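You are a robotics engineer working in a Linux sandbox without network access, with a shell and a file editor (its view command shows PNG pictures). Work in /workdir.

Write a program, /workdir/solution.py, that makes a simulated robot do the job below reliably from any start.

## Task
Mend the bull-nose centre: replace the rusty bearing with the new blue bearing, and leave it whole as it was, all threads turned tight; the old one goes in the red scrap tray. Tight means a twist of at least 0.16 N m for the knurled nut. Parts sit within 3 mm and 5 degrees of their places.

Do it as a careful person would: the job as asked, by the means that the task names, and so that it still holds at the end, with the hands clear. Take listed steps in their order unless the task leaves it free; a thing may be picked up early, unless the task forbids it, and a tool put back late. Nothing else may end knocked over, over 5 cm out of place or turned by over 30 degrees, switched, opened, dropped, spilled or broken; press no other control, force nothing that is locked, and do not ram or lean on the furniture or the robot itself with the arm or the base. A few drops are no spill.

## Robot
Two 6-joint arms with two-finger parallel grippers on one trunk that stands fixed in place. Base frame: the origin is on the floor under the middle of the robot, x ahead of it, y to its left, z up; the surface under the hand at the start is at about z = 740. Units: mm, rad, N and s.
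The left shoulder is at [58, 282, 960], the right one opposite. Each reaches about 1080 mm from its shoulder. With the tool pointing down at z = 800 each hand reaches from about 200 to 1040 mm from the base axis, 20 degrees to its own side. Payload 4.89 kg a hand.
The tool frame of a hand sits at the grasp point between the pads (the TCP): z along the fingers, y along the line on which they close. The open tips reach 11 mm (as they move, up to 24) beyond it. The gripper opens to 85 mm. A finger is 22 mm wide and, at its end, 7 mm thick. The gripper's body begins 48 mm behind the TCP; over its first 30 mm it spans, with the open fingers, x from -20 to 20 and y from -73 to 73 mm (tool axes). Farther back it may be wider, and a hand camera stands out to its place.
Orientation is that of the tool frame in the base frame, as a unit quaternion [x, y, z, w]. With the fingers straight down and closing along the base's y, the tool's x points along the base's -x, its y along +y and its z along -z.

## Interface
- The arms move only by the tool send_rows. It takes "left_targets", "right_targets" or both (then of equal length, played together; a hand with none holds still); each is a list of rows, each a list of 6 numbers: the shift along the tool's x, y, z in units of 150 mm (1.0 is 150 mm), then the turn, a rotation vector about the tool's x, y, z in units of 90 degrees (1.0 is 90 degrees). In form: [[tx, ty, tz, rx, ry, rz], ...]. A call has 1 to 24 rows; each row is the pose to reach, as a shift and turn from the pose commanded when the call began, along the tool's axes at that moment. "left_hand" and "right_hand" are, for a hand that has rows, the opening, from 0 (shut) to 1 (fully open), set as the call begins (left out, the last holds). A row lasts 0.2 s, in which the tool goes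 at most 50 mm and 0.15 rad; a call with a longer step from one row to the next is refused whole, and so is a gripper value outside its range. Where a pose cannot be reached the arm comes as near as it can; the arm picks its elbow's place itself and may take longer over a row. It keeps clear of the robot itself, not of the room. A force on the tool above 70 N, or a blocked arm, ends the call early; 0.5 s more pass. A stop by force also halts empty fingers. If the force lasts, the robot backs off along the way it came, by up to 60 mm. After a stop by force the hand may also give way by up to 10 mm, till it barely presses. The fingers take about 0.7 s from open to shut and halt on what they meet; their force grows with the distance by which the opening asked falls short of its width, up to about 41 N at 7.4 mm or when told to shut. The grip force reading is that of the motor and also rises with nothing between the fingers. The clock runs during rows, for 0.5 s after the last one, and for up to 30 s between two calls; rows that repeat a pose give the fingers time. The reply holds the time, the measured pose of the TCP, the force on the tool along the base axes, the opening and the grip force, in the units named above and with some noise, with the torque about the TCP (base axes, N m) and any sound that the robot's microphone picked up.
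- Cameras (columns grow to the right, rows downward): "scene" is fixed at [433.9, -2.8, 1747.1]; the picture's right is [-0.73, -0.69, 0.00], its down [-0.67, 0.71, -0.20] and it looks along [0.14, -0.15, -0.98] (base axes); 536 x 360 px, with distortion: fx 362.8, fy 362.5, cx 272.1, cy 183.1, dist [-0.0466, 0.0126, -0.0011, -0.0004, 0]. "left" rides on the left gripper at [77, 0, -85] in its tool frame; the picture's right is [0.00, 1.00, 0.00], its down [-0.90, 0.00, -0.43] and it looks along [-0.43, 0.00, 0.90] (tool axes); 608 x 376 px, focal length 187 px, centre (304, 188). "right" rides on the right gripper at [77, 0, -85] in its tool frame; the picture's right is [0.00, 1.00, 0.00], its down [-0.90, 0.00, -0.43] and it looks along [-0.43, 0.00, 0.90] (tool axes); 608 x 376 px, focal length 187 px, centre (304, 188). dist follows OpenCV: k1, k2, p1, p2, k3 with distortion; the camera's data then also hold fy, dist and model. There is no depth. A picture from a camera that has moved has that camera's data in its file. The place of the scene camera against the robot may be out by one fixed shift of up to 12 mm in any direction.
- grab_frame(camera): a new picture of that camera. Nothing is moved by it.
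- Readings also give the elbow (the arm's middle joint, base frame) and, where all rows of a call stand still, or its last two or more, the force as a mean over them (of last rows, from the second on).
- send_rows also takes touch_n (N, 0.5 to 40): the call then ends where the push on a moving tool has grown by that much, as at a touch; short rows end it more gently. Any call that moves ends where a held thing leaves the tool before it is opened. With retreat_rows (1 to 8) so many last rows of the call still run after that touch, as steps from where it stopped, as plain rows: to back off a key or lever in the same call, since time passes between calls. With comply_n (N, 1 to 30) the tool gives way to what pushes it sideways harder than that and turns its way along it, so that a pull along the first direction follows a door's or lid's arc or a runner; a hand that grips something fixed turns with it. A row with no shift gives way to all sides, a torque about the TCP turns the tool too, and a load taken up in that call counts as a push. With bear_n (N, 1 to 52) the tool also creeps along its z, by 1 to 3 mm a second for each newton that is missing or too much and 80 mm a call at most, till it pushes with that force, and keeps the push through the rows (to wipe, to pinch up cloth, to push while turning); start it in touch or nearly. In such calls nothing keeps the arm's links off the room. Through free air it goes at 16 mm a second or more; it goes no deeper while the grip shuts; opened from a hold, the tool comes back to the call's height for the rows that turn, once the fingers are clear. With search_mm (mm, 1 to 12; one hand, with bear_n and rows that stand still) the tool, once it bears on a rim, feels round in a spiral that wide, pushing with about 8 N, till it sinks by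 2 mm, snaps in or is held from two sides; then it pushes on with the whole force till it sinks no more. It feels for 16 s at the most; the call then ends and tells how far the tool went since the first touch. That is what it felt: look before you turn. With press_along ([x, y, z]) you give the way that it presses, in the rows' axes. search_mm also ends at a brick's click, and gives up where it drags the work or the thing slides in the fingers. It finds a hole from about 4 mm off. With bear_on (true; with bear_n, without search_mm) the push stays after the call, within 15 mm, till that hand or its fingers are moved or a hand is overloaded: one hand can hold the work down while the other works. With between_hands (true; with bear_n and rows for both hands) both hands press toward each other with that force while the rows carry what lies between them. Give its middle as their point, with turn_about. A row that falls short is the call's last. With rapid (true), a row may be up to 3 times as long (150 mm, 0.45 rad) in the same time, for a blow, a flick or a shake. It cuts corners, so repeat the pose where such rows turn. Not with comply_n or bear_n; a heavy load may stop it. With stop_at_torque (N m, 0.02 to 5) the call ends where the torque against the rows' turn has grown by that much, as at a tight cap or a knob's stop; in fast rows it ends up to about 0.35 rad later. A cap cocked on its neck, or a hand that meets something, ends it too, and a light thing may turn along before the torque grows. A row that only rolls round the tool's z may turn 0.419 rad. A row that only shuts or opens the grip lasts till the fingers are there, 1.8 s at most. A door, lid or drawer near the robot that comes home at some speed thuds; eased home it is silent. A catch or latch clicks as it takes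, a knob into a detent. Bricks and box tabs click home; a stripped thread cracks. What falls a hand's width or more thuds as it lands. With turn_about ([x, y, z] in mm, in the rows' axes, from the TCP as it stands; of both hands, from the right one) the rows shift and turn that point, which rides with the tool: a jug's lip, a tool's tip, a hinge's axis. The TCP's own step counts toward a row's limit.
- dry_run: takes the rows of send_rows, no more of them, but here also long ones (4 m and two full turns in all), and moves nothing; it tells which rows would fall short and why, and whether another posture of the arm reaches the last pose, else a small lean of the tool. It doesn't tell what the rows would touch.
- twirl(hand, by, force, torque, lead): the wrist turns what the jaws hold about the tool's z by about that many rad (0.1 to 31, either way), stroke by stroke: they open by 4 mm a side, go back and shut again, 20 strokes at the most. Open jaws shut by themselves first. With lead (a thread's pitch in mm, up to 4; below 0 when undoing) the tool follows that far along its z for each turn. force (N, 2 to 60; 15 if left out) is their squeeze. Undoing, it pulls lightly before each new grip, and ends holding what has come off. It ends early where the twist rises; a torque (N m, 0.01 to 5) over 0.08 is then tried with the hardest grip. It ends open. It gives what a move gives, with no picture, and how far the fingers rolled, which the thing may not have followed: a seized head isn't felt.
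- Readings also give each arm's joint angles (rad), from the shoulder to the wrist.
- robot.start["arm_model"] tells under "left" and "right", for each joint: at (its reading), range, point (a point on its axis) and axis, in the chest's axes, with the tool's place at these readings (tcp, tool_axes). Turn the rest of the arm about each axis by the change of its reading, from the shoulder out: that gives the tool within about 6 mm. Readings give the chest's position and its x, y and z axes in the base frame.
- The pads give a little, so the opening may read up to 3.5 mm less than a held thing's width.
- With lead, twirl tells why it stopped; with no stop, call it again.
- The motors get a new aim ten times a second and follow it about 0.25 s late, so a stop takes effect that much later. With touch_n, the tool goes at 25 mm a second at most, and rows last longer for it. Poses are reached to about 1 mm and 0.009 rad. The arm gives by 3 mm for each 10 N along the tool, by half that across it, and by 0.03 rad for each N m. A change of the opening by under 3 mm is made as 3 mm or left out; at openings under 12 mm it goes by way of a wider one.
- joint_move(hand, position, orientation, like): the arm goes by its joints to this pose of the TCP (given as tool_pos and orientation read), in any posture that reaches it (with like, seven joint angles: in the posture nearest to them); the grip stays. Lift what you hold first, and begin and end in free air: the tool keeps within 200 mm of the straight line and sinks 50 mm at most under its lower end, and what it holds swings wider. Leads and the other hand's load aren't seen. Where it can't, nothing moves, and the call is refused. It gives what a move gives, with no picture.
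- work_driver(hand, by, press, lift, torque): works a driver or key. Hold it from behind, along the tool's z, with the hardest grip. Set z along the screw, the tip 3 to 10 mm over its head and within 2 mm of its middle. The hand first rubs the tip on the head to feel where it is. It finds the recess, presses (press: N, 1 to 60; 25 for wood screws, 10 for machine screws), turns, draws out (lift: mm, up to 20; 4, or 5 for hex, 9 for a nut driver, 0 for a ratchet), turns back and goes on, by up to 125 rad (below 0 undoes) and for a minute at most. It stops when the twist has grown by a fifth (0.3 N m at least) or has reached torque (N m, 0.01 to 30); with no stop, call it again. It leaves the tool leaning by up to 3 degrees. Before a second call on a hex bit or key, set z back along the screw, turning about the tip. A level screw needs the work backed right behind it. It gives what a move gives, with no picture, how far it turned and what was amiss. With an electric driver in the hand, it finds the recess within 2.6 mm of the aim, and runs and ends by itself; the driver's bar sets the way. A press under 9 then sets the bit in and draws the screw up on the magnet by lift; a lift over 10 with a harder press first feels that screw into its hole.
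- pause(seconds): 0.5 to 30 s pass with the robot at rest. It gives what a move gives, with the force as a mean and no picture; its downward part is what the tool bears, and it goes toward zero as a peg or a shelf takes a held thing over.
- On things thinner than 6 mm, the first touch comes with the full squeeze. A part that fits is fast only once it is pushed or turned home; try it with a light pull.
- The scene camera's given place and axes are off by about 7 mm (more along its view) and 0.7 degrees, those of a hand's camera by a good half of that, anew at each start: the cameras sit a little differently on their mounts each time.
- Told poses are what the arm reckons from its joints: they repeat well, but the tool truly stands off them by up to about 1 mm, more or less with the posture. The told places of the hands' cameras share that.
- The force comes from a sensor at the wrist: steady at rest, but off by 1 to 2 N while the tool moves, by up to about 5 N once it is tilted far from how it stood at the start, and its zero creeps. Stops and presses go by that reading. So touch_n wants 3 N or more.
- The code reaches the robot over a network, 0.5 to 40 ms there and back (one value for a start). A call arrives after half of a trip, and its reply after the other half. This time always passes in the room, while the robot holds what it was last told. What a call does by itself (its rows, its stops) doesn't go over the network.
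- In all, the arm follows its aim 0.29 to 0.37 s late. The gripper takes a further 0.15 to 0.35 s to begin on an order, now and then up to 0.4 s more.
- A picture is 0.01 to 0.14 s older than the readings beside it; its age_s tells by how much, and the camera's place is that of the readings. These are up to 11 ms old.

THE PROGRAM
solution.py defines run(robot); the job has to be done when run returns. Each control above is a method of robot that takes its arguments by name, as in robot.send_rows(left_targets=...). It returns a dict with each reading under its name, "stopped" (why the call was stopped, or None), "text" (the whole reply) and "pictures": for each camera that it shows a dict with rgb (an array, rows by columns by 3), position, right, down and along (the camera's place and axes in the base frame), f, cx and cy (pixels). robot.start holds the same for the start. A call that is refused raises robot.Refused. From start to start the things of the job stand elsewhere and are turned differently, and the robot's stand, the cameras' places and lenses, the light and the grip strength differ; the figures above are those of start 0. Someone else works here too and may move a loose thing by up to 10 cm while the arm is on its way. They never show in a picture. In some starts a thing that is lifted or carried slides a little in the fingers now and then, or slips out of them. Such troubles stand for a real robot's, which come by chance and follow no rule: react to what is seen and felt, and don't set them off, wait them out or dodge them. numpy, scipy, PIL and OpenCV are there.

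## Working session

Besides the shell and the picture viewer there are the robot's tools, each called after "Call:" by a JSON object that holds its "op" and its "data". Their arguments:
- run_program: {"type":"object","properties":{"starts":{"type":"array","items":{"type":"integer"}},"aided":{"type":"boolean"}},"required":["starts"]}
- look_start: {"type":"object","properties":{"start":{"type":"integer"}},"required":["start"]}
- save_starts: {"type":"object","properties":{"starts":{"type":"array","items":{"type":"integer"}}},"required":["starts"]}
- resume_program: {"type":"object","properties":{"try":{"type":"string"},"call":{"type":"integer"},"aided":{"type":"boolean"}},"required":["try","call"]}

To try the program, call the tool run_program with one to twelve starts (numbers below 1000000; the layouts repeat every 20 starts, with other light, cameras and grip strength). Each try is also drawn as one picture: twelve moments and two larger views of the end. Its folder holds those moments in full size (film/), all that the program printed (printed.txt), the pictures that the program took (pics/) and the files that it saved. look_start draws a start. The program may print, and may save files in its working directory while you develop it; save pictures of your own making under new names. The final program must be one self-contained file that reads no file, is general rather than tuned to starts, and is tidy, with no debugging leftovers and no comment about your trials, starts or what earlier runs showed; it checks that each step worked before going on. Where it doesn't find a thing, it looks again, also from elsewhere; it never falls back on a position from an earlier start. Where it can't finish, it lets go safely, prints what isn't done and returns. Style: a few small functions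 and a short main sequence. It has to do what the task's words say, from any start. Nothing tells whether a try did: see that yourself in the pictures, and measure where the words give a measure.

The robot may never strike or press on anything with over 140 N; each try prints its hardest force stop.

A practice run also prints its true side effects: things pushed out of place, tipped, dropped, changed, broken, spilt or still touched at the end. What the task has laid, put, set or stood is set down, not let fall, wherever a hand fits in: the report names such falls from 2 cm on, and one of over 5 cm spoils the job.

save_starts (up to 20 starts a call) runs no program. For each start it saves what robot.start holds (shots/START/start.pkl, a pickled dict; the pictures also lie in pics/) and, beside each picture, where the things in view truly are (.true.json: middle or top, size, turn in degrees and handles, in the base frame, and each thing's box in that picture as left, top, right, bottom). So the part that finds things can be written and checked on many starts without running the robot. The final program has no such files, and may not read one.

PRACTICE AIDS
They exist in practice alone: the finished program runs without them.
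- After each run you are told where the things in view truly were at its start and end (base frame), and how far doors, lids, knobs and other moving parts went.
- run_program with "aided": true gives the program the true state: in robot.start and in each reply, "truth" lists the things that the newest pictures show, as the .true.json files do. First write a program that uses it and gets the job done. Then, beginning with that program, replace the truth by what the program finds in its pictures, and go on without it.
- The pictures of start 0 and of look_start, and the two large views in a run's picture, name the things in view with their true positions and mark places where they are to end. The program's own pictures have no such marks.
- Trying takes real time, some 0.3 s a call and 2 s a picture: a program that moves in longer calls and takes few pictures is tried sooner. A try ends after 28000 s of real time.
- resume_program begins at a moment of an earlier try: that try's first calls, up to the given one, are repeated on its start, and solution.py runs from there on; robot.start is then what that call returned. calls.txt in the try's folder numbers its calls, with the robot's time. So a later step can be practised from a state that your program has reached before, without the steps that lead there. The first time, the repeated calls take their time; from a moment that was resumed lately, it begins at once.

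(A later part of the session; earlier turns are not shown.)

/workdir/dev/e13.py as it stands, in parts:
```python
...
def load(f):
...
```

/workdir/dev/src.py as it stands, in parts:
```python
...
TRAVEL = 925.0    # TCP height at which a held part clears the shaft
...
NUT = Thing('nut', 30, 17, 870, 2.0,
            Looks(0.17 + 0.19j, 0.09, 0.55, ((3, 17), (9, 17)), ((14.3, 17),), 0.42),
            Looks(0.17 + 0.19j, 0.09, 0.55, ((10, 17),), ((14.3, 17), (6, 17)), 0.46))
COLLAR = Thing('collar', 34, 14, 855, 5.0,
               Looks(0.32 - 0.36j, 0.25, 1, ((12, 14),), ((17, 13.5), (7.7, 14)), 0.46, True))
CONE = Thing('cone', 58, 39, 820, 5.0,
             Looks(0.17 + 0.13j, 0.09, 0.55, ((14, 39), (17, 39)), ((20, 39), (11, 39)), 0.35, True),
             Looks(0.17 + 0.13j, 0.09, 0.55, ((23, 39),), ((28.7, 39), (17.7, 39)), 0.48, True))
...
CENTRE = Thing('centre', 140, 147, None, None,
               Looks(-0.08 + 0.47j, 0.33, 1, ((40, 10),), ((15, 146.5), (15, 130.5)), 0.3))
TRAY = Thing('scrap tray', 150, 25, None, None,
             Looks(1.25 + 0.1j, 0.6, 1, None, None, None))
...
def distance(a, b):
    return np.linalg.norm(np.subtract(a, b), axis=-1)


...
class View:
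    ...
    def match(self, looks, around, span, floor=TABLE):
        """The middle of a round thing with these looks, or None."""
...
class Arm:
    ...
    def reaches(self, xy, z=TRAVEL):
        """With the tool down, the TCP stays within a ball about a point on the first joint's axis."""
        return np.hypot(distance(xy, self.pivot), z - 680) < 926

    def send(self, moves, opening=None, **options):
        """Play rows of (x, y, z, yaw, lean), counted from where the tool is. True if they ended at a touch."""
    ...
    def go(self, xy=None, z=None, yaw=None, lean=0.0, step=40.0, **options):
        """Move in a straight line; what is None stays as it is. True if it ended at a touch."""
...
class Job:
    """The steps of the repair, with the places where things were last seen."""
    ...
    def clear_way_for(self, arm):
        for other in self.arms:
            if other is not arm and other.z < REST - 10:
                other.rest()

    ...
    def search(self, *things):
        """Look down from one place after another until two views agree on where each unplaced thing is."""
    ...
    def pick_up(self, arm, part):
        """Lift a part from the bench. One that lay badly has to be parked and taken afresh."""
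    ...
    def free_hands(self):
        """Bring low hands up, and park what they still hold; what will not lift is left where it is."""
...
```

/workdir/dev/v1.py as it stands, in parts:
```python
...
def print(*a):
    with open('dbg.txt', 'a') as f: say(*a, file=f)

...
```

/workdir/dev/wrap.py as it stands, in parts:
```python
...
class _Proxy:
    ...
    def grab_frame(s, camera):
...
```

Call:
{"op": "run_program", "data": {"starts": [141,142,143,144,145,146,147,148,149,150,151,152]}}

```text
start 141: the program ran to its end; ended at 760 s after 268 calls; force stops 0; side effects: none; picture: runs/055_start141/film.png
truly, at the start (base frame, mm): blue bearing middle [662.0, 18.0, 745.0], turned 162.0 degrees; centre cone middle [740.0, 50.0, 839.0], turned -90.0 degrees; brass clamp collar middle [740.0, 50.0, 862.0], turned -90.0 degrees; knurled nut middle [740.0, 50.0, 878.0], turned -90.0 degrees; centre scrap top [758.0, -96.0, 744.0], turned -5.0 degrees; red scrap tray middle [758.0, -96.0, 752.0], turned -5.0 degrees
truly, at the end (base frame, mm): blue bearing middle [740.0, 50.0, 849.0], turned 141.0 degrees; centre cone middle [740.0, 50.0, 839.0], turned -90.0 degrees; brass clamp collar middle [740.0, 50.0, 862.0], turned -90.0 degrees; knurled nut middle [740.0, 50.0, 879.0], turned -21.0 degrees; rusty bearing middle [761.0, -96.0, 749.0], turned -90.0 degrees; centre scrap top [758.0, -96.0, 744.0], turned -5.0 degrees
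Done: the blue bearing is in, the nut is tight and the rusty bearing is in the tray.

start 142: the program ran to its end; ended at 773 s after 273 calls; force stops 0; side effects: none; picture: runs/055_start142/film.png
truly, at the start (base frame, mm): blue bearing middle [604.0, 171.0, 745.0], turned -31.0 degrees; centre cone middle [640.0, 50.0, 839.0], turned -90.0 degrees; brass clamp collar middle [640.0, 50.0, 862.0], turned -90.0 degrees; knurled nut middle [640.0, 50.0, 878.0], turned -90.0 degrees; centre scrap top [661.0, -174.0, 744.0], turned -65.0 degrees; red scrap tray middle [661.0, -174.0, 752.0], turned -65.0 degrees
truly, at the end (base frame, mm): blue bearing middle [640.0, 50.0, 849.0], turned -31.0 degrees; centre cone middle [640.0, 50.0, 839.0], turned -90.0 degrees; brass clamp collar middle [640.0, 50.0, 862.0], turned -90.0 degrees; knurled nut middle [640.0, 50.0, 878.0], turned -32.0 degrees; rusty bearing middle [664.0, -174.0, 749.0], turned -90.0 degrees; centre scrap top [661.0, -174.0, 744.0], turned -65.0 degrees
Done: the blue bearing is in, the nut is tight and the rusty bearing is in the tray.

start 143: the program ran to its end; ended at 750 s after 271 calls; force stops 0; side effects: none; picture: runs/055_start143/film.png
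truly, at the start (base frame, mm): blue bearing middle [609.0, -70.0, 745.0], turned 6.0 degrees; centre cone middle [690.0, 0.0, 839.0], turned -90.0 degrees; brass clamp collar middle [690.0, 0.0, 862.0], turned -90.0 degrees; knurled nut middle [690.0, 0.0, 878.0], turned -90.0 degrees; centre scrap top [561.0, -267.0, 744.0], turned -126.0 degrees; red scrap tray middle [561.0, -267.0, 752.0], turned -126.0 degrees
truly, at the end (base frame, mm): blue bearing middle [690.0, 0.0, 849.0], turned 7.0 degrees; centre cone middle [690.0, 0.0, 839.0], turned -90.0 degrees; brass clamp collar middle [690.0, 0.0, 862.0], turned -90.0 degrees; knurled nut middle [690.0, 0.0, 879.0], turned -17.0 degrees; rusty bearing middle [566.0, -269.0, 749.0], turned -90.0 degrees; centre scrap top [561.0, -267.0, 744.0], turned -126.0 degrees; red scrap tray middle [561.0, -267.0, 752.0], turned -126.0 degrees
Done: the blue bearing is in, the nut is tight and the rusty bearing is in the tray.

start 144: the program ran to its end; ended at 824 s after 316 calls; force stops 0; side effects: none; picture: runs/055_start144/film.png
truly, at the start (base frame, mm): blue bearing middle [664.0, -35.0, 745.0], turned -100.0 degrees; centre cone middle [840.0, 50.0, 839.0], turned -90.0 degrees; brass clamp collar middle [840.0, 50.0, 862.0], turned -90.0 degrees; knurled nut middle [840.0, 50.0, 878.0], turned -90.0 degrees; centre scrap top [899.0, -158.0, 744.0], turned -100.0 degrees
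truly, at the end (base frame, mm): centre cone middle [840.0, 50.0, 839.0], turned -91.0 degrees; brass clamp collar middle [840.0, 50.0, 862.0], turned -90.0 degrees; knurled nut middle [840.0, 50.0, 879.0], turned 23.0 degrees; rusty bearing middle [904.0, -160.0, 749.0], turned -90.0 degrees; centre scrap top [899.0, -158.0, 744.0], turned -100.0 degrees
Trying again: the fingers missed the cone.
Done: the blue bearing is in, the nut is tight and the rusty bearing is in the tray.

start 145: the program ran to its end; ended at 753 s after 270 calls; force stops 0; side effects: none; picture: runs/055_start145/film.png
truly, at the start (base frame, mm): blue bearing middle [640.0, 28.0, 745.0], turned 7.0 degrees; centre cone middle [740.0, 0.0, 839.0], turned -90.0 degrees; brass clamp collar middle [740.0, 0.0, 862.0], turned -90.0 degrees; knurled nut middle [740.0, 0.0, 878.0], turned -90.0 degrees; centre scrap top [594.0, -216.0, 744.0], turned 9.0 degrees; red scrap tray middle [594.0, -216.0, 752.0], turned 9.0 degrees
truly, at the end (base frame, mm): blue bearing middle [740.0, 0.0, 849.0], turned 6.0 degrees; centre cone middle [739.0, 0.0, 839.0], turned -90.0 degrees; brass clamp collar middle [740.0, 0.0, 862.0], turned -90.0 degrees; knurled nut middle [740.0, 0.0, 878.0], turned -24.0 degrees; rusty bearing middle [596.0, -217.0, 749.0], turned -90.0 degrees; centre scrap top [594.0, -216.0, 744.0], turned 9.0 degrees
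Done: the blue bearing is in, the nut is tight and the rusty bearing is in the tray.

start 146: the program ran to its end; ended at 856 s after 336 calls; force stops 0; side effects: none; picture: runs/055_start146/film.png
truly, at the start (base frame, mm): blue bearing middle [828.0, 51.0, 745.0], turned -160.0 degrees; centre cone middle [740.0, 50.0, 839.0], turned -90.0 degrees; brass clamp collar middle [740.0, 50.0, 862.0], turned -90.0 degrees; knurled nut middle [740.0, 50.0, 878.0], turned -90.0 degrees; centre scrap top [508.0, -86.0, 744.0], turned 64.0 degrees; red scrap tray middle [508.0, -86.0, 752.0], turned 64.0 degrees
truly, at the end (base frame, mm): centre cone middle [740.0, 50.0, 839.0], turned -42.0 degrees; brass clamp collar middle [740.0, 50.0, 862.0], turned -90.0 degrees; knurled nut middle [740.0, 50.0, 879.0], turned 48.0 degrees; rusty bearing middle [511.0, -88.0, 749.0], turned -90.0 degrees; centre scrap top [508.0, -86.0, 744.0], turned 64.0 degrees
Trying again: the nut slipped out of the hand.
Trying again: the nut lay upside down.
Trying again: the cone is no longer there.
Done: the blue bearing is in, the nut is tight and the rusty bearing is in the tray.

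start 147: the program ran to its end; ended at 733 s after 268 calls; force stops 0; side effects: none; picture: runs/055_start147/film.png
truly, at the start (base frame, mm): blue bearing middle [710.0, -75.0, 745.0], turned -72.0 degrees; centre cone middle [690.0, 50.0, 839.0], turned -90.0 degrees; brass clamp collar middle [690.0, 50.0, 862.0], turned -90.0 degrees; knurled nut middle [690.0, 50.0, 878.0], turned -90.0 degrees; centre scrap top [608.0, -192.0, 744.0], turned -90.0 degrees; red scrap tray middle [608.0, -192.0, 752.0], turned -90.0 degrees; leaflet middle [943.0, 137.0, 873.0], turned -107.0 degrees
truly, at the end (base frame, mm): blue bearing middle [690.0, 50.0, 849.0], turned -76.0 degrees; centre cone middle [690.0, 50.0, 839.0], turned -90.0 degrees; brass clamp collar middle [690.0, 50.0, 862.0], turned -90.0 degrees; knurled nut middle [690.0, 50.0, 879.0], turned -32.0 degrees; rusty bearing middle [613.0, -193.0, 749.0], turned -90.0 degrees; centre scrap top [608.0, -192.0, 744.0], turned -90.0 degrees
Done: the blue bearing is in, the nut is tight and the rusty bearing is in the tray.

start 148: the program ran to its end; ended at 795 s after 292 calls; force stops 0; side effects: none; picture: runs/055_start148/film.png
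truly, at the start (base frame, mm): blue bearing middle [538.0, 73.0, 745.0], turned -81.0 degrees; centre cone middle [640.0, 50.0, 839.0], turned -90.0 degrees; brass clamp collar middle [640.0, 50.0, 862.0], turned -90.0 degrees; knurled nut middle [640.0, 50.0, 878.0], turned -90.0 degrees; centre scrap top [660.0, -144.0, 744.0], turned -96.0 degrees; red scrap tray middle [660.0, -144.0, 752.0], turned -96.0 degrees; leaflet middle [882.0, 156.0, 873.0], turned -77.0 degrees
truly, at the end (base frame, mm): blue bearing middle [640.0, 50.0, 849.0], turned -81.0 degrees; centre cone middle [640.0, 50.0, 839.0], turned -90.0 degrees; brass clamp collar middle [640.0, 50.0, 862.0], turned -90.0 degrees; knurled nut middle [640.0, 50.0, 879.0], turned -31.0 degrees; rusty bearing middle [666.0, -144.0, 749.0], turned -97.0 degrees; centre scrap top [660.0, -144.0, 744.0], turned -96.0 degrees
Trying again: the cone slipped out of the hand.
Trying again: the cone slipped out of the hand.
Done: the blue bearing is in, the nut is tight and the rusty bearing is in the tray.

start 149: the program ran to its end; ended at 748 s after 268 calls; force stops 0; side effects: none; picture: runs/055_start149/film.png
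truly, at the start (base frame, mm): blue bearing middle [695.0, -80.0, 745.0], turned -141.0 degrees; centre cone middle [690.0, 50.0, 839.0], turned -90.0 degrees; brass clamp collar middle [690.0, 50.0, 862.0], turned -90.0 degrees; knurled nut middle [690.0, 50.0, 878.0], turned -90.0 degrees; centre scrap top [653.0, -185.0, 744.0], turned 179.0 degrees; red scrap tray middle [653.0, -185.0, 752.0], turned 179.0 degrees; leaflet middle [939.0, -6.0, 873.0], turned -107.0 degrees
truly, at the end (base frame, mm): blue bearing middle [690.0, 50.0, 849.0], turned -170.0 degrees; centre cone middle [690.0, 50.0, 839.0], turned -90.0 degrees; brass clamp collar middle [690.0, 50.0, 862.0], turned -90.0 degrees; knurled nut middle [690.0, 50.0, 879.0], turned -19.0 degrees; rusty bearing middle [658.0, -187.0, 749.0], turned -90.0 degrees; centre scrap top [653.0, -185.0, 744.0], turned 179.0 degrees
Done: the blue bearing is in, the nut is tight and the rusty bearing is in the tray.

start 150: the program ran to its end; ended at 782 s after 284 calls; force stops 0; side effects: none; picture: runs/055_start150/film.png
truly, at the start (base frame, mm): blue bearing middle [860.0, 36.0, 745.0], turned -100.0 degrees; centre cone middle [740.0, 0.0, 839.0], turned -90.0 degrees; brass clamp collar middle [740.0, 0.0, 862.0], turned -90.0 degrees; knurled nut middle [740.0, 0.0, 878.0], turned -90.0 degrees; centre scrap top [673.0, -161.0, 744.0], turned -124.0 degrees
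truly, at the end (base frame, mm): thrust bearing middle [740.0, 0.0, 824.0], turned -90.0 degrees; spacer sleeve middle [740.0, 0.0, 837.0], turned -90.0 degrees; blue bearing middle [740.0, 0.0, 849.0], turned -108.0 degrees; centre cone middle [740.0, 0.0, 839.0], turned -90.0 degrees; brass clamp collar middle [740.0, 0.0, 862.0], turned -90.0 degrees; knurled nut middle [740.0, 0.0, 879.0], turned -14.0 degrees; rusty bearing middle [678.0, -161.0, 749.0], turned -90.0 degrees; centre scrap top [673.0, -161.0, 744.0], turned -124.0 degrees
Trying again: the blue bearing is no longer there.
Trying again: the blue bearing is not where it was.
Done: the blue bearing is in, the nut is tight and the rusty bearing is in the tray.

start 151: the program ran to its end; ended at 751 s after 280 calls; force stops 0; side effects: none; picture: runs/055_start151/film.png
truly, at the start (base frame, mm): blue bearing middle [664.0, -141.0, 745.0], turned -25.0 degrees; centre cone middle [740.0, 0.0, 839.0], turned -90.0 degrees; brass clamp collar middle [740.0, 0.0, 862.0], turned -90.0 degrees; knurled nut middle [740.0, 0.0, 878.0], turned -90.0 degrees; centre scrap top [792.0, -126.0, 744.0], turned 30.0 degrees
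truly, at the end (base frame, mm): blue bearing middle [740.0, 0.0, 849.0], turned -23.0 degrees; centre cone middle [740.0, 0.0, 839.0], turned -90.0 degrees; brass clamp collar middle [740.0, 0.0, 862.0], turned -90.0 degrees; knurled nut middle [740.0, 0.0, 879.0], turned -31.0 degrees; rusty bearing middle [796.0, -129.0, 749.0], turned -90.0 degrees; centre scrap top [792.0, -126.0, 744.0], turned 30.0 degrees
Done: the blue bearing is in, the nut is tight and the rusty bearing is in the tray.

start 152: the program ran to its end; ended at 763 s after 268 calls; force stops 0; side effects: none; picture: runs/055_start152/film.png
truly, at the start (base frame, mm): blue bearing middle [585.0, -111.0, 745.0], turned -91.0 degrees; centre cone middle [690.0, -50.0, 839.0], turned -90.0 degrees; brass clamp collar middle [690.0, -50.0, 862.0], turned -90.0 degrees; knurled nut middle [690.0, -50.0, 878.0], turned -90.0 degrees; centre scrap top [648.0, -351.0, 744.0], turned -95.0 degrees
truly, at the end (base frame, mm): blue bearing middle [690.0, -50.0, 849.0], turned -90.0 degrees; centre cone middle [690.0, -50.0, 839.0], turned -90.0 degrees; brass clamp collar middle [690.0, -50.0, 862.0], turned -90.0 degrees; knurled nut middle [690.0, -50.0, 879.0], turned -12.0 degrees; rusty bearing middle [654.0, -352.0, 749.0], turned -99.0 degrees; centre scrap top [648.0, -351.0, 744.0], turned -95.0 degrees; red scrap tray middle [648.0, -351.0, 752.0], turned -95.0 degrees
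Done: the blue bearing is in, the nut is tight and the rusty bearing is in the tray.
```

Call:
{"op": "run_program", "data": {"starts": [153,154,155,156,157,158,159,160,618254,40775,853317,329008]}}

```text
start 153: the program ran to its end; ended at 772 s after 270 calls; force stops 0; side effects: none; picture: runs/056_start153/film.png
truly, at the start (base frame, mm): blue bearing middle [598.0, -44.0, 745.0], turned 16.0 degrees; centre cone middle [740.0, 50.0, 839.0], turned -90.0 degrees; brass clamp collar middle [740.0, 50.0, 862.0], turned -90.0 degrees; knurled nut middle [740.0, 50.0, 878.0], turned -90.0 degrees; centre scrap top [682.0, -180.0, 744.0], turned -90.0 degrees
truly, at the end (base frame, mm): blue bearing middle [740.0, 50.0, 849.0], turned 15.0 degrees; centre cone middle [740.0, 50.0, 839.0], turned -90.0 degrees; brass clamp collar middle [740.0, 50.0, 862.0], turned -90.0 degrees; knurled nut middle [740.0, 50.0, 879.0], turned -29.0 degrees; rusty bearing middle [686.0, -180.0, 749.0], turned -90.0 degrees; centre scrap top [682.0, -180.0, 744.0], turned -90.0 degrees
Done: the blue bearing is in, the nut is tight and the rusty bearing is in the tray.

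start 154: the program ran to its end; ended at 802 s after 299 calls; force stops 0; side effects: none; picture: runs/056_start154/film.png
truly, at the start (base frame, mm): blue bearing middle [670.0, -87.0, 745.0], turned -108.0 degrees; centre cone middle [840.0, 50.0, 839.0], turned -90.0 degrees; brass clamp collar middle [840.0, 50.0, 862.0], turned -90.0 degrees; knurled nut middle [840.0, 50.0, 878.0], turned -90.0 degrees; centre scrap top [882.0, -168.0, 744.0], turned -70.0 degrees
truly, at the end (base frame, mm): centre cone middle [840.0, 50.0, 839.0], turned -90.0 degrees; brass clamp collar middle [840.0, 50.0, 862.0], turned -90.0 degrees; knurled nut middle [840.0, 50.0, 879.0], turned 26.0 degrees; rusty bearing middle [888.0, -169.0, 749.0], turned -90.0 degrees; centre scrap top [882.0, -168.0, 744.0], turned -70.0 degrees
Done: the blue bearing is in, the nut is tight and the rusty bearing is in the tray.

start 155: the program ran to its end; ended at 741 s after 265 calls; force stops 0; side effects: none; picture: runs/056_start155/film.png
truly, at the start (base frame, mm): blue bearing middle [488.0, 0.0, 745.0], turned 103.0 degrees; centre cone middle [640.0, 50.0, 839.0], turned -90.0 degrees; brass clamp collar middle [640.0, 50.0, 862.0], turned -90.0 degrees; knurled nut middle [640.0, 50.0, 878.0], turned -90.0 degrees; centre scrap top [527.0, -236.0, 744.0], turned -77.0 degrees; red scrap tray middle [527.0, -236.0, 752.0], turned -77.0 degrees
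truly, at the end (base frame, mm): blue bearing middle [640.0, 50.0, 849.0], turned 103.0 degrees; centre cone middle [640.0, 50.0, 839.0], turned -90.0 degrees; brass clamp collar middle [640.0, 50.0, 862.0], turned -90.0 degrees; knurled nut middle [640.0, 50.0, 879.0], turned -31.0 degrees; rusty bearing middle [533.0, -236.0, 749.0], turned -90.0 degrees; centre scrap top [527.0, -236.0, 744.0], turned -77.0 degrees; red scrap tray middle [527.0, -236.0, 752.0], turned -77.0 degrees
Done: the blue bearing is in, the nut is tight and the rusty bearing is in the tray.

start 156: the program ran to its end; ended at 756 s after 269 calls; force stops 0; side effects: none; picture: runs/056_start156/film.png
truly, at the start (base frame, mm): blue bearing middle [806.0, -147.0, 745.0], turned 138.0 degrees; centre cone middle [740.0, -50.0, 839.0], turned -90.0 degrees; brass clamp collar middle [740.0, -50.0, 862.0], turned -90.0 degrees; knurled nut middle [740.0, -50.0, 878.0], turned -90.0 degrees; centre scrap top [866.0, -284.0, 744.0], turned -91.0 degrees
truly, at the end (base frame, mm): blue bearing middle [740.0, -50.0, 849.0], turned 137.0 degrees; centre cone middle [740.0, -50.0, 839.0], turned -90.0 degrees; brass clamp collar middle [740.0, -50.0, 862.0], turned -90.0 degrees; knurled nut middle [740.0, -50.0, 879.0], turned 2.0 degrees; rusty bearing middle [870.0, -284.0, 749.0], turned -90.0 degrees; centre scrap top [866.0, -284.0, 744.0], turned -91.0 degrees
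Done: the blue bearing is in, the nut is tight and the rusty bearing is in the tray.

start 157: the program ran to its end; ended at 776 s after 286 calls; force stops 0; side effects: none; picture: runs/056_start157/film.png
truly, at the start (base frame, mm): blue bearing middle [720.0, -87.0, 745.0], turned 97.0 degrees; centre cone middle [640.0, 50.0, 839.0], turned -90.0 degrees; brass clamp collar middle [640.0, 50.0, 862.0], turned -90.0 degrees; knurled nut middle [640.0, 50.0, 878.0], turned -90.0 degrees; centre scrap top [515.0, -154.0, 744.0], turned -100.0 degrees; red scrap tray middle [515.0, -154.0, 752.0], turned -100.0 degrees; leaflet middle [894.0, 103.0, 873.0], turned -94.0 degrees
truly, at the end (base frame, mm): blue bearing middle [640.0, 50.0, 849.0], turned 98.0 degrees; centre cone middle [640.0, 50.0, 839.0], turned -90.0 degrees; brass clamp collar middle [640.0, 50.0, 862.0], turned -90.0 degrees; knurled nut middle [640.0, 50.0, 879.0], turned -45.0 degrees; rusty bearing middle [520.0, -154.0, 749.0], turned -99.0 degrees; centre scrap top [515.0, -154.0, 744.0], turned -100.0 degrees
Trying again: the rusty bearing slipped out of the hand.
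Done: the blue bearing is in, the nut is tight and the rusty bearing is in the tray.

start 158: the program ran to its end; ended at 762 s after 265 calls; force stops 0; side effects: none; picture: runs/056_start158/film.png
truly, at the start (base frame, mm): blue bearing middle [766.0, 0.0, 745.0], turned -65.0 degrees; centre cone middle [640.0, 0.0, 839.0], turned -90.0 degrees; brass clamp collar middle [640.0, 0.0, 862.0], turned -90.0 degrees; knurled nut middle [640.0, 0.0, 878.0], turned -90.0 degrees; centre scrap top [644.0, -251.0, 744.0], turned -123.0 degrees; red scrap tray middle [644.0, -251.0, 752.0], turned -123.0 degrees
truly, at the end (base frame, mm): blue bearing middle [640.0, 0.0, 849.0], turned -42.0 degrees; centre cone middle [640.0, 0.0, 839.0], turned -90.0 degrees; brass clamp collar middle [640.0, 0.0, 862.0], turned -90.0 degrees; knurled nut middle [640.0, 0.0, 878.0], turned -30.0 degrees; rusty bearing middle [647.0, -253.0, 749.0], turned -90.0 degrees; centre scrap top [644.0, -251.0, 744.0], turned -123.0 degrees
Done: the blue bearing is in, the nut is tight and the rusty bearing is in the tray.

start 159: the program ran to its end; ended at 775 s after 282 calls; force stops 0; side effects: none; picture: runs/056_start159/film.png
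truly, at the start (base frame, mm): blue bearing middle [573.0, -85.0, 745.0], turned 152.0 degrees; centre cone middle [640.0, 50.0, 839.0], turned -90.0 degrees; brass clamp collar middle [640.0, 50.0, 862.0], turned -90.0 degrees; knurled nut middle [640.0, 50.0, 878.0], turned -90.0 degrees; centre scrap top [679.0, -280.0, 744.0], turned -91.0 degrees; red scrap tray middle [679.0, -280.0, 752.0], turned -91.0 degrees; leaflet middle [836.0, 78.0, 873.0], turned -86.0 degrees
truly, at the end (base frame, mm): blue bearing middle [640.0, 50.0, 849.0], turned 152.0 degrees; centre cone middle [640.0, 50.0, 839.0], turned -88.0 degrees; brass clamp collar middle [640.0, 50.0, 862.0], turned -90.0 degrees; knurled nut middle [640.0, 50.0, 879.0], turned -24.0 degrees; rusty bearing middle [682.0, -280.0, 749.0], turned -90.0 degrees; centre scrap top [679.0, -280.0, 744.0], turned -91.0 degrees
Trying again: the cone is no longer there.
Done: the blue bearing is in, the nut is tight and the rusty bearing is in the tray.

start 160: the program ran to its end; ended at 735 s after 267 calls; force stops 0; side effects: none; picture: runs/056_start160/film.png
truly, at the start (base frame, mm): blue bearing middle [525.0, 41.0, 745.0], turned -58.0 degrees; centre cone middle [640.0, 50.0, 839.0], turned -90.0 degrees; brass clamp collar middle [640.0, 50.0, 862.0], turned -90.0 degrees; knurled nut middle [640.0, 50.0, 878.0], turned -90.0 degrees; centre scrap top [667.0, -128.0, 744.0], turned 137.0 degrees
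truly, at the end (base frame, mm): blue bearing middle [640.0, 50.0, 849.0], turned -58.0 degrees; centre cone middle [640.0, 50.0, 839.0], turned -90.0 degrees; brass clamp collar middle [640.0, 50.0, 862.0], turned -89.0 degrees; knurled nut middle [640.0, 50.0, 879.0], turned -37.0 degrees; rusty bearing middle [668.0, -127.0, 749.0], turned -84.0 degrees; centre scrap top [667.0, -128.0, 744.0], turned 137.0 degrees
Done: the blue bearing is in, the nut is tight and the rusty bearing is in the tray.

start 618254: the program ran to its end; ended at 631 s after 295 calls; force stops 0; side effects: centre cone on the floor; picture: runs/056_start618254/film.png
truly, at the start (base frame, mm): blue bearing middle [670.0, -86.0, 745.0], turned -108.0 degrees; centre cone middle [840.0, 50.0, 839.0], turned -90.0 degrees; brass clamp collar middle [840.0, 50.0, 862.0], turned -90.0 degrees; knurled nut middle [840.0, 50.0, 878.0], turned -90.0 degrees; centre scrap top [882.0, -168.0, 744.0], turned -70.0 degrees
truly, at the end (base frame, mm): thrust bearing middle [840.0, 51.0, 824.0], turned -90.0 degrees; blue bearing middle [840.0, 50.0, 849.0], turned -103.0 degrees; brass clamp collar middle [764.0, -61.0, 747.0], turned -90.0 degrees; knurled nut middle [711.0, 6.0, 748.0], turned 70.0 degrees; rusty bearing middle [887.0, -171.0, 749.0], turned -38.0 degrees; centre scrap top [882.0, -168.0, 744.0], turned -70.0 degrees
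Trying again: the rusty bearing slipped out of the hand.
Trying again: the rusty bearing slipped out of the hand.
Trying again: the blue bearing is no longer there.
Trying again: the cone slipped out of the hand.
Trying again: the cone is not where it was.
Stopped: cannot find the cone. Not done: fit the cone, fit the collar, fit the nut

start 40775: the program ran to its end; ended at 917 s after 356 calls; force stops 0; side effects: none; picture: runs/056_start40775/film.png
truly, at the start (base frame, mm): blue bearing middle [488.0, 0.0, 745.0], turned 103.0 degrees; centre cone middle [640.0, 50.0, 839.0], turned -90.0 degrees; brass clamp collar middle [640.0, 50.0, 862.0], turned -90.0 degrees; knurled nut middle [640.0, 50.0, 878.0], turned -90.0 degrees; centre scrap top [527.0, -236.0, 744.0], turned -77.0 degrees; red scrap tray middle [527.0, -236.0, 752.0], turned -77.0 degrees
truly, at the end (base frame, mm): centre cone middle [640.0, 50.0, 839.0], turned -91.0 degrees; brass clamp collar middle [640.0, 50.0, 862.0], turned 107.0 degrees; knurled nut middle [640.0, 50.0, 879.0], turned -23.0 degrees; rusty bearing middle [533.0, -237.0, 749.0], turned -90.0 degrees; centre scrap top [527.0, -236.0, 744.0], turned -77.0 degrees; red scrap tray middle [527.0, -236.0, 752.0], turned -77.0 degrees
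Trying again: the collar slipped out of the hand.
Trying again: the collar is not where it was.
Trying again: the collar lay upside down.
Trying again: the collar is no longer there.
Done: the blue bearing is in, the nut is tight and the rusty bearing is in the tray.

start 853317: the program ran to its end; ended at 809 s after 303 calls; force stops 0; side effects: none; picture: runs/056_start853317/film.png
truly, at the start (base frame, mm): blue bearing middle [720.0, -87.0, 745.0], turned 97.0 degrees; centre cone middle [640.0, 50.0, 839.0], turned -90.0 degrees; brass clamp collar middle [640.0, 50.0, 862.0], turned -90.0 degrees; knurled nut middle [640.0, 50.0, 878.0], turned -90.0 degrees; centre scrap top [515.0, -154.0, 744.0], turned -100.0 degrees; red scrap tray middle [515.0, -154.0, 752.0], turned -100.0 degrees; leaflet middle [894.0, 103.0, 873.0], turned -94.0 degrees
truly, at the end (base frame, mm): centre cone middle [640.0, 50.0, 839.0], turned -90.0 degrees; brass clamp collar middle [640.0, 50.0, 862.0], turned -90.0 degrees; knurled nut middle [640.0, 50.0, 879.0], turned -11.0 degrees; rusty bearing middle [517.0, -153.0, 749.0], turned -90.0 degrees; centre scrap top [515.0, -154.0, 744.0], turned -100.0 degrees
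Trying again: the nut is no longer there.
Trying again: the nut is not where it was.
Done: the blue bearing is in, the nut is tight and the rusty bearing is in the tray.

start 329008: the program ran to its end; ended at 757 s after 277 calls; force stops 0; side effects: none; picture: runs/056_start329008/film.png
truly, at the start (base frame, mm): blue bearing middle [538.0, 73.0, 745.0], turned -81.0 degrees; centre cone middle [640.0, 50.0, 839.0], turned -90.0 degrees; brass clamp collar middle [640.0, 50.0, 862.0], turned -90.0 degrees; knurled nut middle [640.0, 50.0, 878.0], turned -90.0 degrees; centre scrap top [660.0, -144.0, 744.0], turned -96.0 degrees; red scrap tray middle [660.0, -144.0, 752.0], turned -96.0 degrees; leaflet middle [882.0, 156.0, 873.0], turned -77.0 degrees
truly, at the end (base frame, mm): blue bearing middle [640.0, 50.0, 849.0], turned -81.0 degrees; centre cone middle [640.0, 50.0, 839.0], turned -90.0 degrees; brass clamp collar middle [640.0, 50.0, 862.0], turned -90.0 degrees; knurled nut middle [640.0, 50.0, 879.0], turned -31.0 degrees; rusty bearing middle [663.0, -144.0, 749.0], turned -90.0 degrees; centre scrap top [660.0, -144.0, 744.0], turned -96.0 degrees
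Trying again: the blue bearing is no longer there.
Done: the blue bearing is in, the nut is tight and the rusty bearing is in the tray.
```

```bash
cd /workdir; sed -n '240,295p' runs/056_start618254/calls.txt | awk '{printf "%s:%s:%s  ", $1,$2,substr($4,1,4)}'; echo; python - <<'EOF'
import json,glob
from PIL import Image
fs=sorted(glob.glob('/workdir/runs/056_start618254/pics/*_left.json'))[-15:]
for f in fs: print(f[-13:], json.load(open(f)).get('position'))
im=Image.new('RGB',(608*2,376*3))
for i,f in enumerate(fs[1:7]): im.paste(Image.open(f[:-4]+'png'),(608*(i%2),376*(i//2)))
im.save('/workdir/dev/v618.png')
EOF
```

```text
240:522.9:send  241:524.1:send  242:526.0:send  243:530.4:send  244:534.9:send  245:538.9:send  246:540.1:send  247:541.4:send  248:543.2:send  249:543.2:grab  250:545.5:send  251:547.2:send  252:547.2:grab  253:548.6:send  254:549.9:send  255:554.3:send  256:556.2:send  257:558.6:send  258:560.5:send  259:561.7:send  260:563.6:send  261:563.6:grab  262:565.1:send  263:565.2:grab  264:568.1:send  265:568.2:grab  266:572.8:send  267:572.8:grab  268:575.8:send  269:577.0:send  270:577.0:grab  271:581.7:send  272:583.0:send  273:583.0:grab  274:587.3:send  275:587.3:grab  276:591.5:send  277:592.7:send  278:592.7:grab  279:599.1:send  280:600.3:send  281:600.4:grab  282:607.4:send  283:608.6:send  284:608.7:grab  285:612.5:send  286:613.8:send  287:613.8:grab  288:619.2:send  289:620.5:send  290:620.5:grab  291:623.5:send  292:624.7:send  293:625.9:send  294:629.6:send  295:630.8:send  
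267_left.json [640.3, -112.7, 884.7]
291_left.json [634.9, 110.0, 1007.9]
294_left.json [636.4, 108.9, 912.8]
304_left.json [635.0, 109.3, 1008.3]
306_left.json [635.4, 110.6, 1008.5]
308_left.json [670.1, 45.1, 1009.1]
310_left.json [670.6, 174.6, 1009.5]
313_left.json [563.5, 198.6, 1174.5]
316_left.json [563.0, -82.1, 1174.7]
318_left.json [662.7, 88.9, 1173.6]
322_left.json [442.4, 58.3, 1174.4]
325_left.json [403.0, -161.1, 1174.0]
328_left.json [642.8, 278.2, 1174.4]
331_left.json [442.4, 328.8, 1173.7]
334_left.json [643.0, -21.0, 1174.6]
```

View /workdir/dev/v618.png

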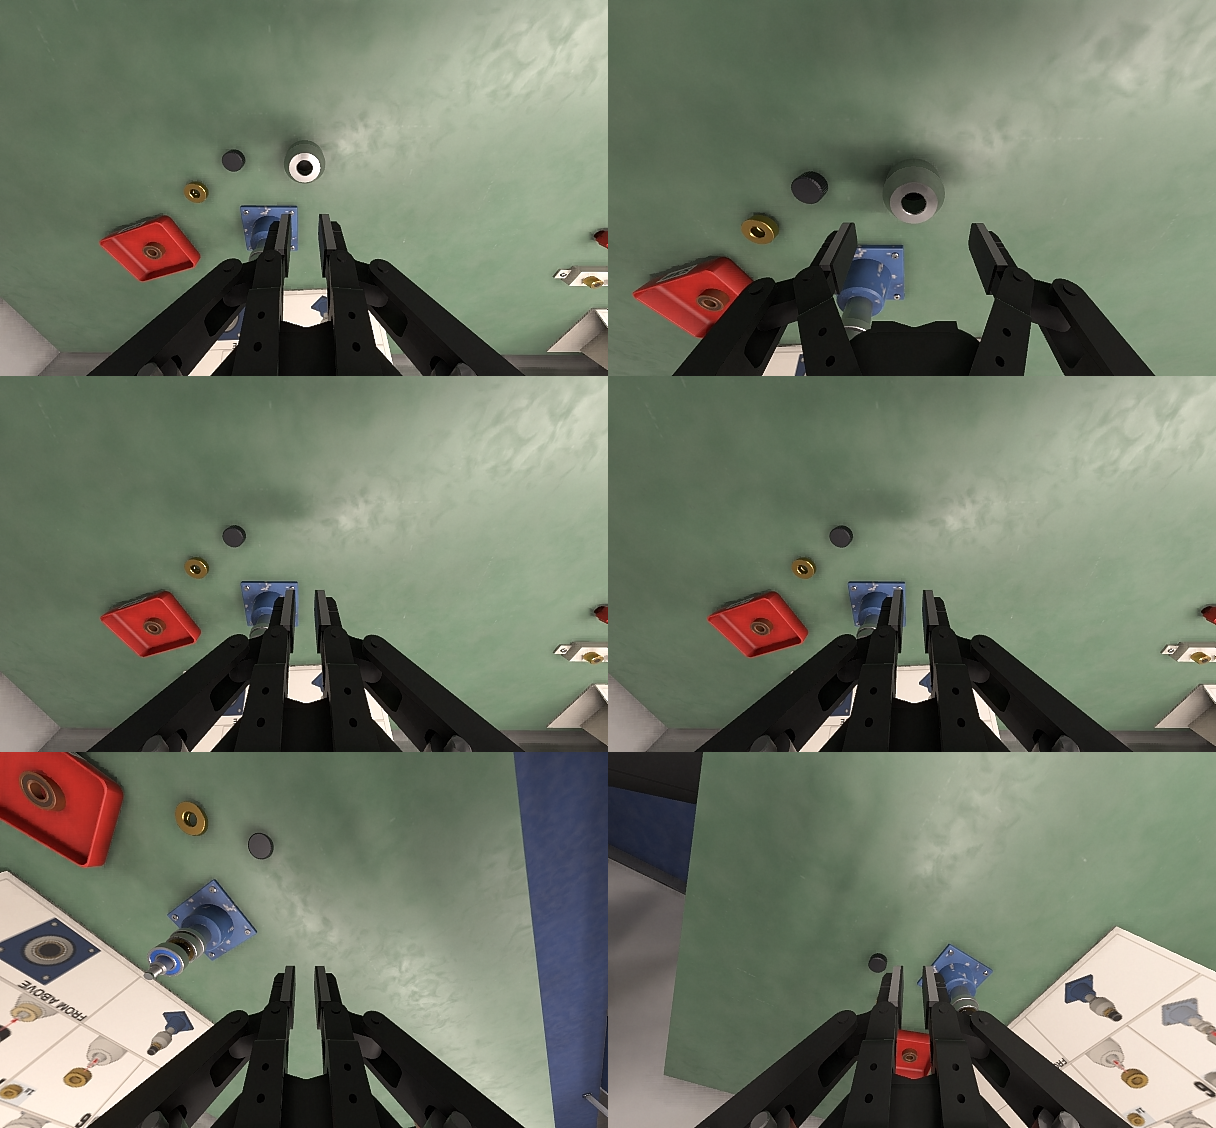

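View /workdir/runs/056_start618254/film.png

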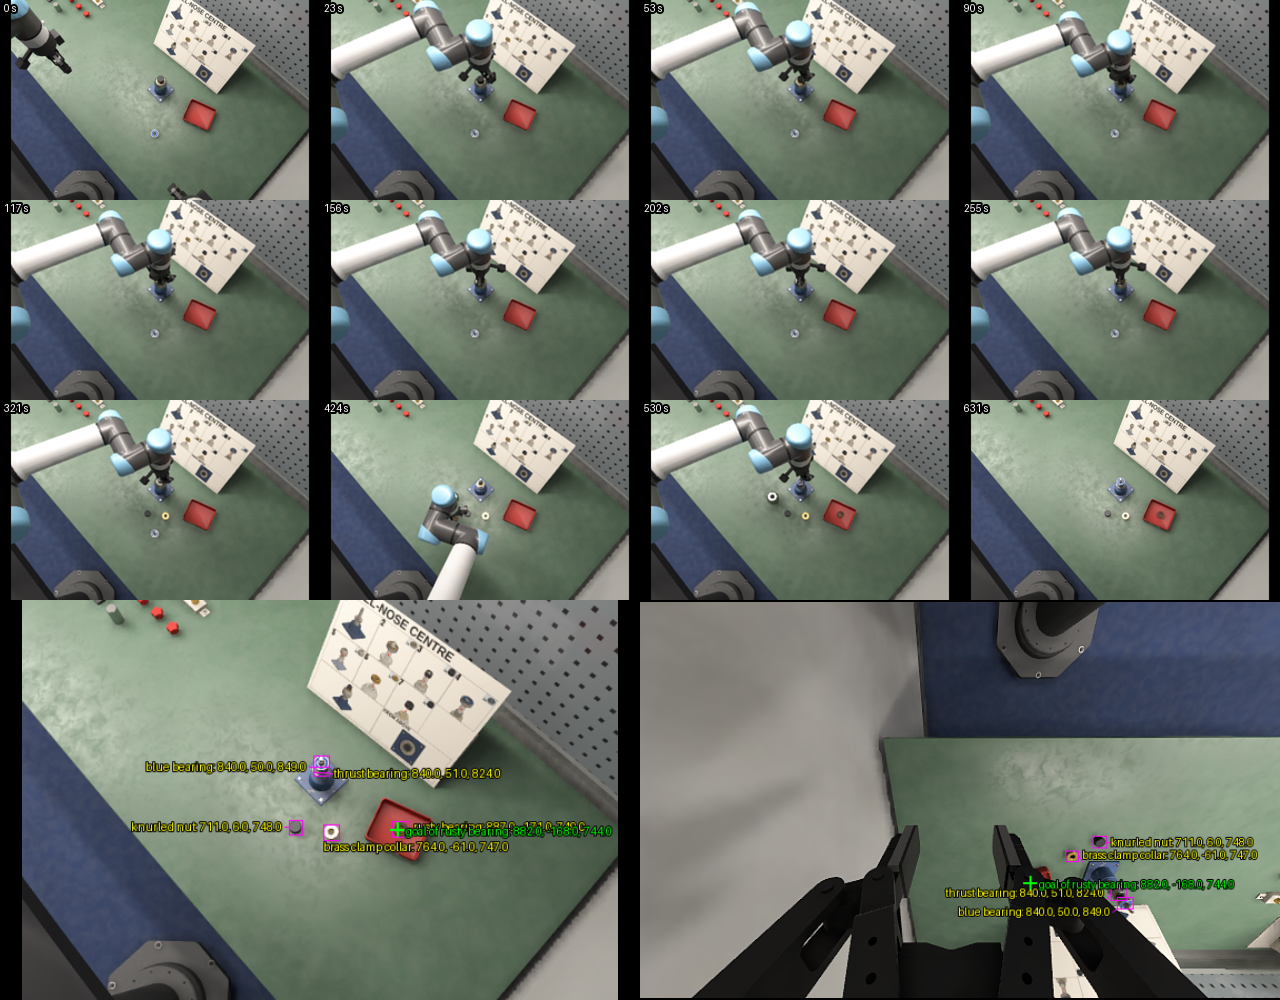

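```bash
cd /workdir; cat > dev/slides.py <<'EOF'
import sys,glob,re,numpy as np
sys.path.insert(0,'/workdir/dev'); import src
P={p.name:p for p in (src.NUT,src.COLLAR,src.CONE,src.RUSTY,src.BLUE)}
out=[];n=0
for f in sorted(glob.glob('/workdir/runs/*/dbg.txt')):
    name=f.split('/')[-2]
    if name[:3]<'029': continue
    part=None;seat=None;last=None
    for l in open(f):
        g=re.match(r'\s*GRIP (.*) foot \[(.*)\]',l)
        if g: part=g[1]; foot=float(g[2].split()[-1])
        q=re.match(r'\s*FIT (.*) aim \[(.*)\] seat (.*)',l)
        if q: seat=float(q[3]); last=None
        m=re.match(r'\s*(\d+) t=(\d+) (\w) (\S+) \[(.*?)\] F=\[(.*?)\] w=(\S+)(.*)',l)
        if not m: continue
        z=float(m[5].split(',')[2])
        if m[4].endswith('set_down/feel') and 'TOUCH' in m[8] and part:
            n+=1; d=z-740-foot
            if d>2: out.append((round(d,1),part,'bench',name,m[1]))
        if m[4]=='fit/feel' and 'TOUCH' in m[8]: last=z-seat
        elif last is not None and not m[4] in('fit','fit/feel'):
            n+=1
            if last>2: out.append((round(last,1),part,'shaft',name,m[1]))
            last=None
print(n,'set-downs')
for o in sorted(out)[::-1][:40]: print(*o)
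EOF
python dev/slides.py; grep -h -B6 -A2 "Mishap the cone slipped" runs/031_start43/dbg.txt runs/034_start94/dbg.txt | cut -c1-260; grep -h -B5 "Mishap the blue bearing slipped" runs/031_start38/dbg.txt runs/022_start37/dbg.txt | cut -c1-260
```

```text
497 set-downs
23.7 rusty bearing bench 031_start38 187
6.3 nut bench 033_start79 85
6.3 cone bench 033_start79 125
6.2 cone bench 031_start59 143
5.3 cone bench 054_start120 130
5.1 rusty bearing bench 033_start83 147
5.0 rusty bearing bench 030_start60 253
4.9 rusty bearing bench 032_start67 145
4.9 cone bench 044_start412544 132
4.8 rusty bearing bench 031_start43 160
4.8 rusty bearing bench 030_start59 188
4.7 rusty bearing bench 034_start98 143
4.7 rusty bearing bench 033_start81 145
4.7 rusty bearing bench 033_start78 143
4.7 rusty bearing bench 032_start73 146
4.7 cone shaft 044_start120 203
4.6 nut shaft 030_start59 420
4.5 rusty bearing bench 034_start95 143
4.3 rusty bearing bench 034_start90 146
4.2 rusty bearing bench 034_start93 144
4.2 rusty bearing bench 032_start65 145
4.1 rusty bearing bench 044_start89 145
4.1 rusty bearing bench 034_start89 143
4.1 rusty bearing bench 034_start100 157
4.1 rusty bearing bench 032_start70 147
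4.1 rusty bearing bench 032_start66 149
4.1 rusty bearing bench 031_start59 162
4.1 rusty bearing bench 030_start63 188
4.1 cone shaft 054_start134 240
4.1 cone shaft 034_start91 203
4.0 rusty bearing bench 054_start134 180
4.0 rusty bearing bench 034_start94 175
4.0 rusty bearing bench 033_start79 147
4.0 rusty bearing bench 032_start76 145
4.0 rusty bearing bench 032_start74 172
4.0 rusty bearing bench 030_start62 192
3.9 rusty bearing bench 051_start134 184
3.9 rusty bearing bench 034_start91 147
3.9 rusty bearing bench 033_start84 175
3.9 rusty bearing bench 033_start77 147
      TRUTH centre cone [690.0, 0.0, 920.0] tilt 0
      TRUTH brass clamp collar [703.0, 70.0, 747.0] tilt 0
      TRUTH knurled nut [759.0, 6.0, 748.0] tilt 0
      TRUTH rusty bearing [690.0, 0.0, 849.0] tilt 0
116 t=326 r park/set_down [633.4, 84.6, 925.2] F=[0.0, 0.3, 0.5] w=16.8   ['heard: thud', 'stopped in row 4 (right hand): the held thing left the tool; the commanded pose is now the measured one']
117 t=327 r park/set_down/release [633.4, 84.6, 925.1] F=[0.0, 0.0, 0.5] w=30.4   
!!! Mishap the cone slipped out of the hand
118 t=328 r fetch/pick_up/inspect/hover [614.6, 111.4, 925.2] F=[0.3, -0.4, 0.0] w=30.4   
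      TRUTH spacer sleeve [690.0, 0.0, 837.0] tilt 0
--
215 t=498 l fetch/pick_up [703.2, 138.4, 829.4] F=[-0.1, 0.4, 0.6] w=78.1   
216 t=502 l fetch/pick_up [703.8, 138.2, 764.4] F=[0.4, 0.2, 0.3] w=78.1   
217 t=505 l fetch/pick_up/grip [703.5, 138.4, 764.4] F=[0.0, 0.5, 0.3] w=58.0   
      GRIP cone foot [ 0.1 -0.  24.4] yaw 0.00
218 t=506 l fetch/pick_up [703.4, 138.6, 850.7] F=[0.6, 0.2, 0.0] w=47.7   ['stopped in row 5 (left hand): the held thing left the tool; the commanded pose is now the measured one']
219 t=508 l fetch/pick_up/release [703.4, 138.7, 850.7] F=[0.5, 0.4, -0.4] w=61.7   
!!! Mishap the cone slipped out of the hand
220 t=509 l free_hands [703.2, 138.6, 924.8] F=[0.3, 0.4, -0.1] w=61.7   
221 t=510 l fetch/pick_up/inspect/hover [703.2, 138.6, 924.6] F=[0.4, 0.4, 0.0] w=61.7   
240 t=551 r fetch/pick_up [713.1, -8.5, 923.8] F=[0.4, 0.1, -1.1] w=33.6   
!!! Mishap the blue bearing lay in a tight place
      TRUTH blue bearing [712.0, -8.0, 898.0] tilt 0
242 t=553 r free_hands/park/set_down [565.1, -77.4, 924.4] F=[0.0, -0.1, -0.4] w=0.0   ['heard: thud', 'stopped in row 6 (right hand): the held thing left the tool; the commanded pose is now the measured one']
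243 t=554 r free_hands/park/set_down/release [565.1, -77.2, 924.3] F=[0.0, -0.5, -0.3] w=14.0   
!!! Mishap the blue bearing slipped out of the hand
--
      GRIP blue bearing foot [ 0.3  0.  24.3] yaw 0.09
262 t=583 r fetch/pick_up [565.0, -260.0, 925.0] F=[0.1, -0.2, -0.7] w=34.3   
      FIT blue bearing aim [640.7, 0.4] seat 868.3
263 t=585 r fit [612.9, -95.5, 924.4] F=[0.4, -0.3, -0.9] w=0.0   ['heard: thud', 'stopped in row 6 (right hand): the held thing left the tool; the commanded pose is now the measured one']
264 t=587 r fit/release [613.0, -95.5, 924.3] F=[0.8, -0.5, -0.8] w=14.0   
!!! Mishap the blue bearing slipped out of the hand
--
      FIT blue bearing aim [640.4, 50.1] seat 868.3
165 t=397 r fit [668.4, 2.8, 924.2] F=[0.5, 0.3, -0.3] w=12.9   ['heard: thud', 'stopped in row 4 (right hand): the held thing left the tool; the commanded pose is now the measured one']
!!! Mishap the right arm was stopped: stopped in row 4 (right hand): the held thing left the tool; the commanded pose is now the measured one
      TRUTH blue bearing [698.0, -47.0, 745.0] tilt 0
167 t=399 r free_hands/park [574.0, 1.8, 944.8] F=[0.7, 0.1, -0.5] w=0.0   
!!! Mishap the blue bearing slipped out of the hand
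```

```bash
cd /workdir; cat > dev/t4.py <<'EOF'

def run(robot):
    robot.start['pictures'] = {s: robot.grab_frame(camera=s)['pictures'][s] for s in ('left', 'right')}
    job = Job(robot); job.fitter = arm = job.arms[1]
    axis = np.array([840., 50.]); home = np.array([712., 114.]); u = (home - axis) / distance(home, axis)
    job.places = {CENTRE: axis, NUT: np.array([712., 6.]), COLLAR: np.array([776., -70.]), TRAY: np.array([882., -168.])}
    for step, d0 in TRIALS:
        arm.go(axis + d0 * u, TRAVEL, 0)
        arm.load = None
        n = int(min(d0, 100) / step)
        arm.send([[*(-u * step * (i + 1)), 0, 0, 0] for i in range(n)], 70)
        arm.go(z=1000); arm.go((600, 400), 1050)
        cone = [t for c in ('scene', 'left') for t in robot.grab_frame(camera=c)['truth'] if 'cone' in t['name']]
        if not cone: return print(step, d0, 'out of view')
        c = np.array(cone[0]['centre']); print(f'{step * 5} mm/s from {d0}: ends {c.tolist()} tilt {cone[0]["tilt"]}, {distance(c[:2], axis + d0 * u):.0f} from the start')
        job.places[CONE] = c[:2]
        if 10 < cone[0]['tilt'] < 170 or not arm.reaches(c[:2]): return
        for _ in range(4):
            try:
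                job.free_hands(); job.search(CONE); job.clear_way_for(arm); job.pick_up(arm, CONE); break
            except Trouble as e: print('  ', e)
        else: return
EOF
(cat dev/src.py dev/t4.py; echo "TRIALS=[(36,220),(36,190),(36,160),(36,145),(36,130),(36,115),(36,100)]") > solution.py
```

```text
(no output)
```

Call:
{"op": "resume_program", "data": {"try": "runs/050_start134", "call": 218, "aided": true}}

```text
start 134: the program ran to its end; ended at 797 s after 188 calls; force stops 0; side effects: centre cone is still touched; centre cone was dropped, not set down; picture: runs/057_start134/film.png
truly, at the start (base frame, mm): blue bearing middle [670.0, -86.0, 745.0], turned -108.0 degrees; centre cone middle [840.0, 50.0, 839.0], turned -90.0 degrees; brass clamp collar middle [840.0, 50.0, 862.0], turned -90.0 degrees; knurled nut middle [840.0, 50.0, 878.0], turned -90.0 degrees; centre scrap top [882.0, -168.0, 744.0], turned -70.0 degrees
truly, at the end (base frame, mm): thrust bearing middle [840.0, 50.0, 824.0], turned -90.0 degrees; blue bearing middle [840.0, 50.0, 849.0], turned -108.0 degrees; centre cone middle [642.0, 81.0, 919.0], turned -166.0 degrees; brass clamp collar middle [776.0, -70.0, 747.0], turned -90.0 degrees; knurled nut middle [703.0, -2.0, 748.0], turned 56.0 degrees; rusty bearing middle [886.0, -171.0, 749.0], turned -78.0 degrees; centre scrap top [882.0, -168.0, 744.0], turned -70.0 degrees; red scrap tray middle [882.0, -168.0, 752.0], turned -70.0 degrees
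180 mm/s from 220: ends [746.0, 170.0, 759.0] tilt 180, 105 from the start
   the cone lay upside down
   the cone is no longer there
180 mm/s from 190: ends [728.0, 107.0, 759.0] tilt 0, 64 from the start
180 mm/s from 160: ends [736.0, 102.0, 759.0] tilt 0, 44 from the start
   the cone slipped out of the hand
180 mm/s from 145: ends [744.0, 97.0, 759.0] tilt 0, 38 from the start
180 mm/s from 130: ends [729.0, 73.0, 759.0] tilt 0, 36 from the start
180 mm/s from 115: ends [698.0, 91.0, 759.0] tilt 0, 41 from the start
180 mm/s from 100: ends [642.0, 83.0, 759.0] tilt 0, 109 from the start
```

```bash
cd /workdir; (cat dev/src.py dev/t4.py; echo "TRIALS=[(10,180),(10,150),(10,120),(10,105),(10,90),(10,75),(10,60)]") > solution.py
```

```text
(no output)
```

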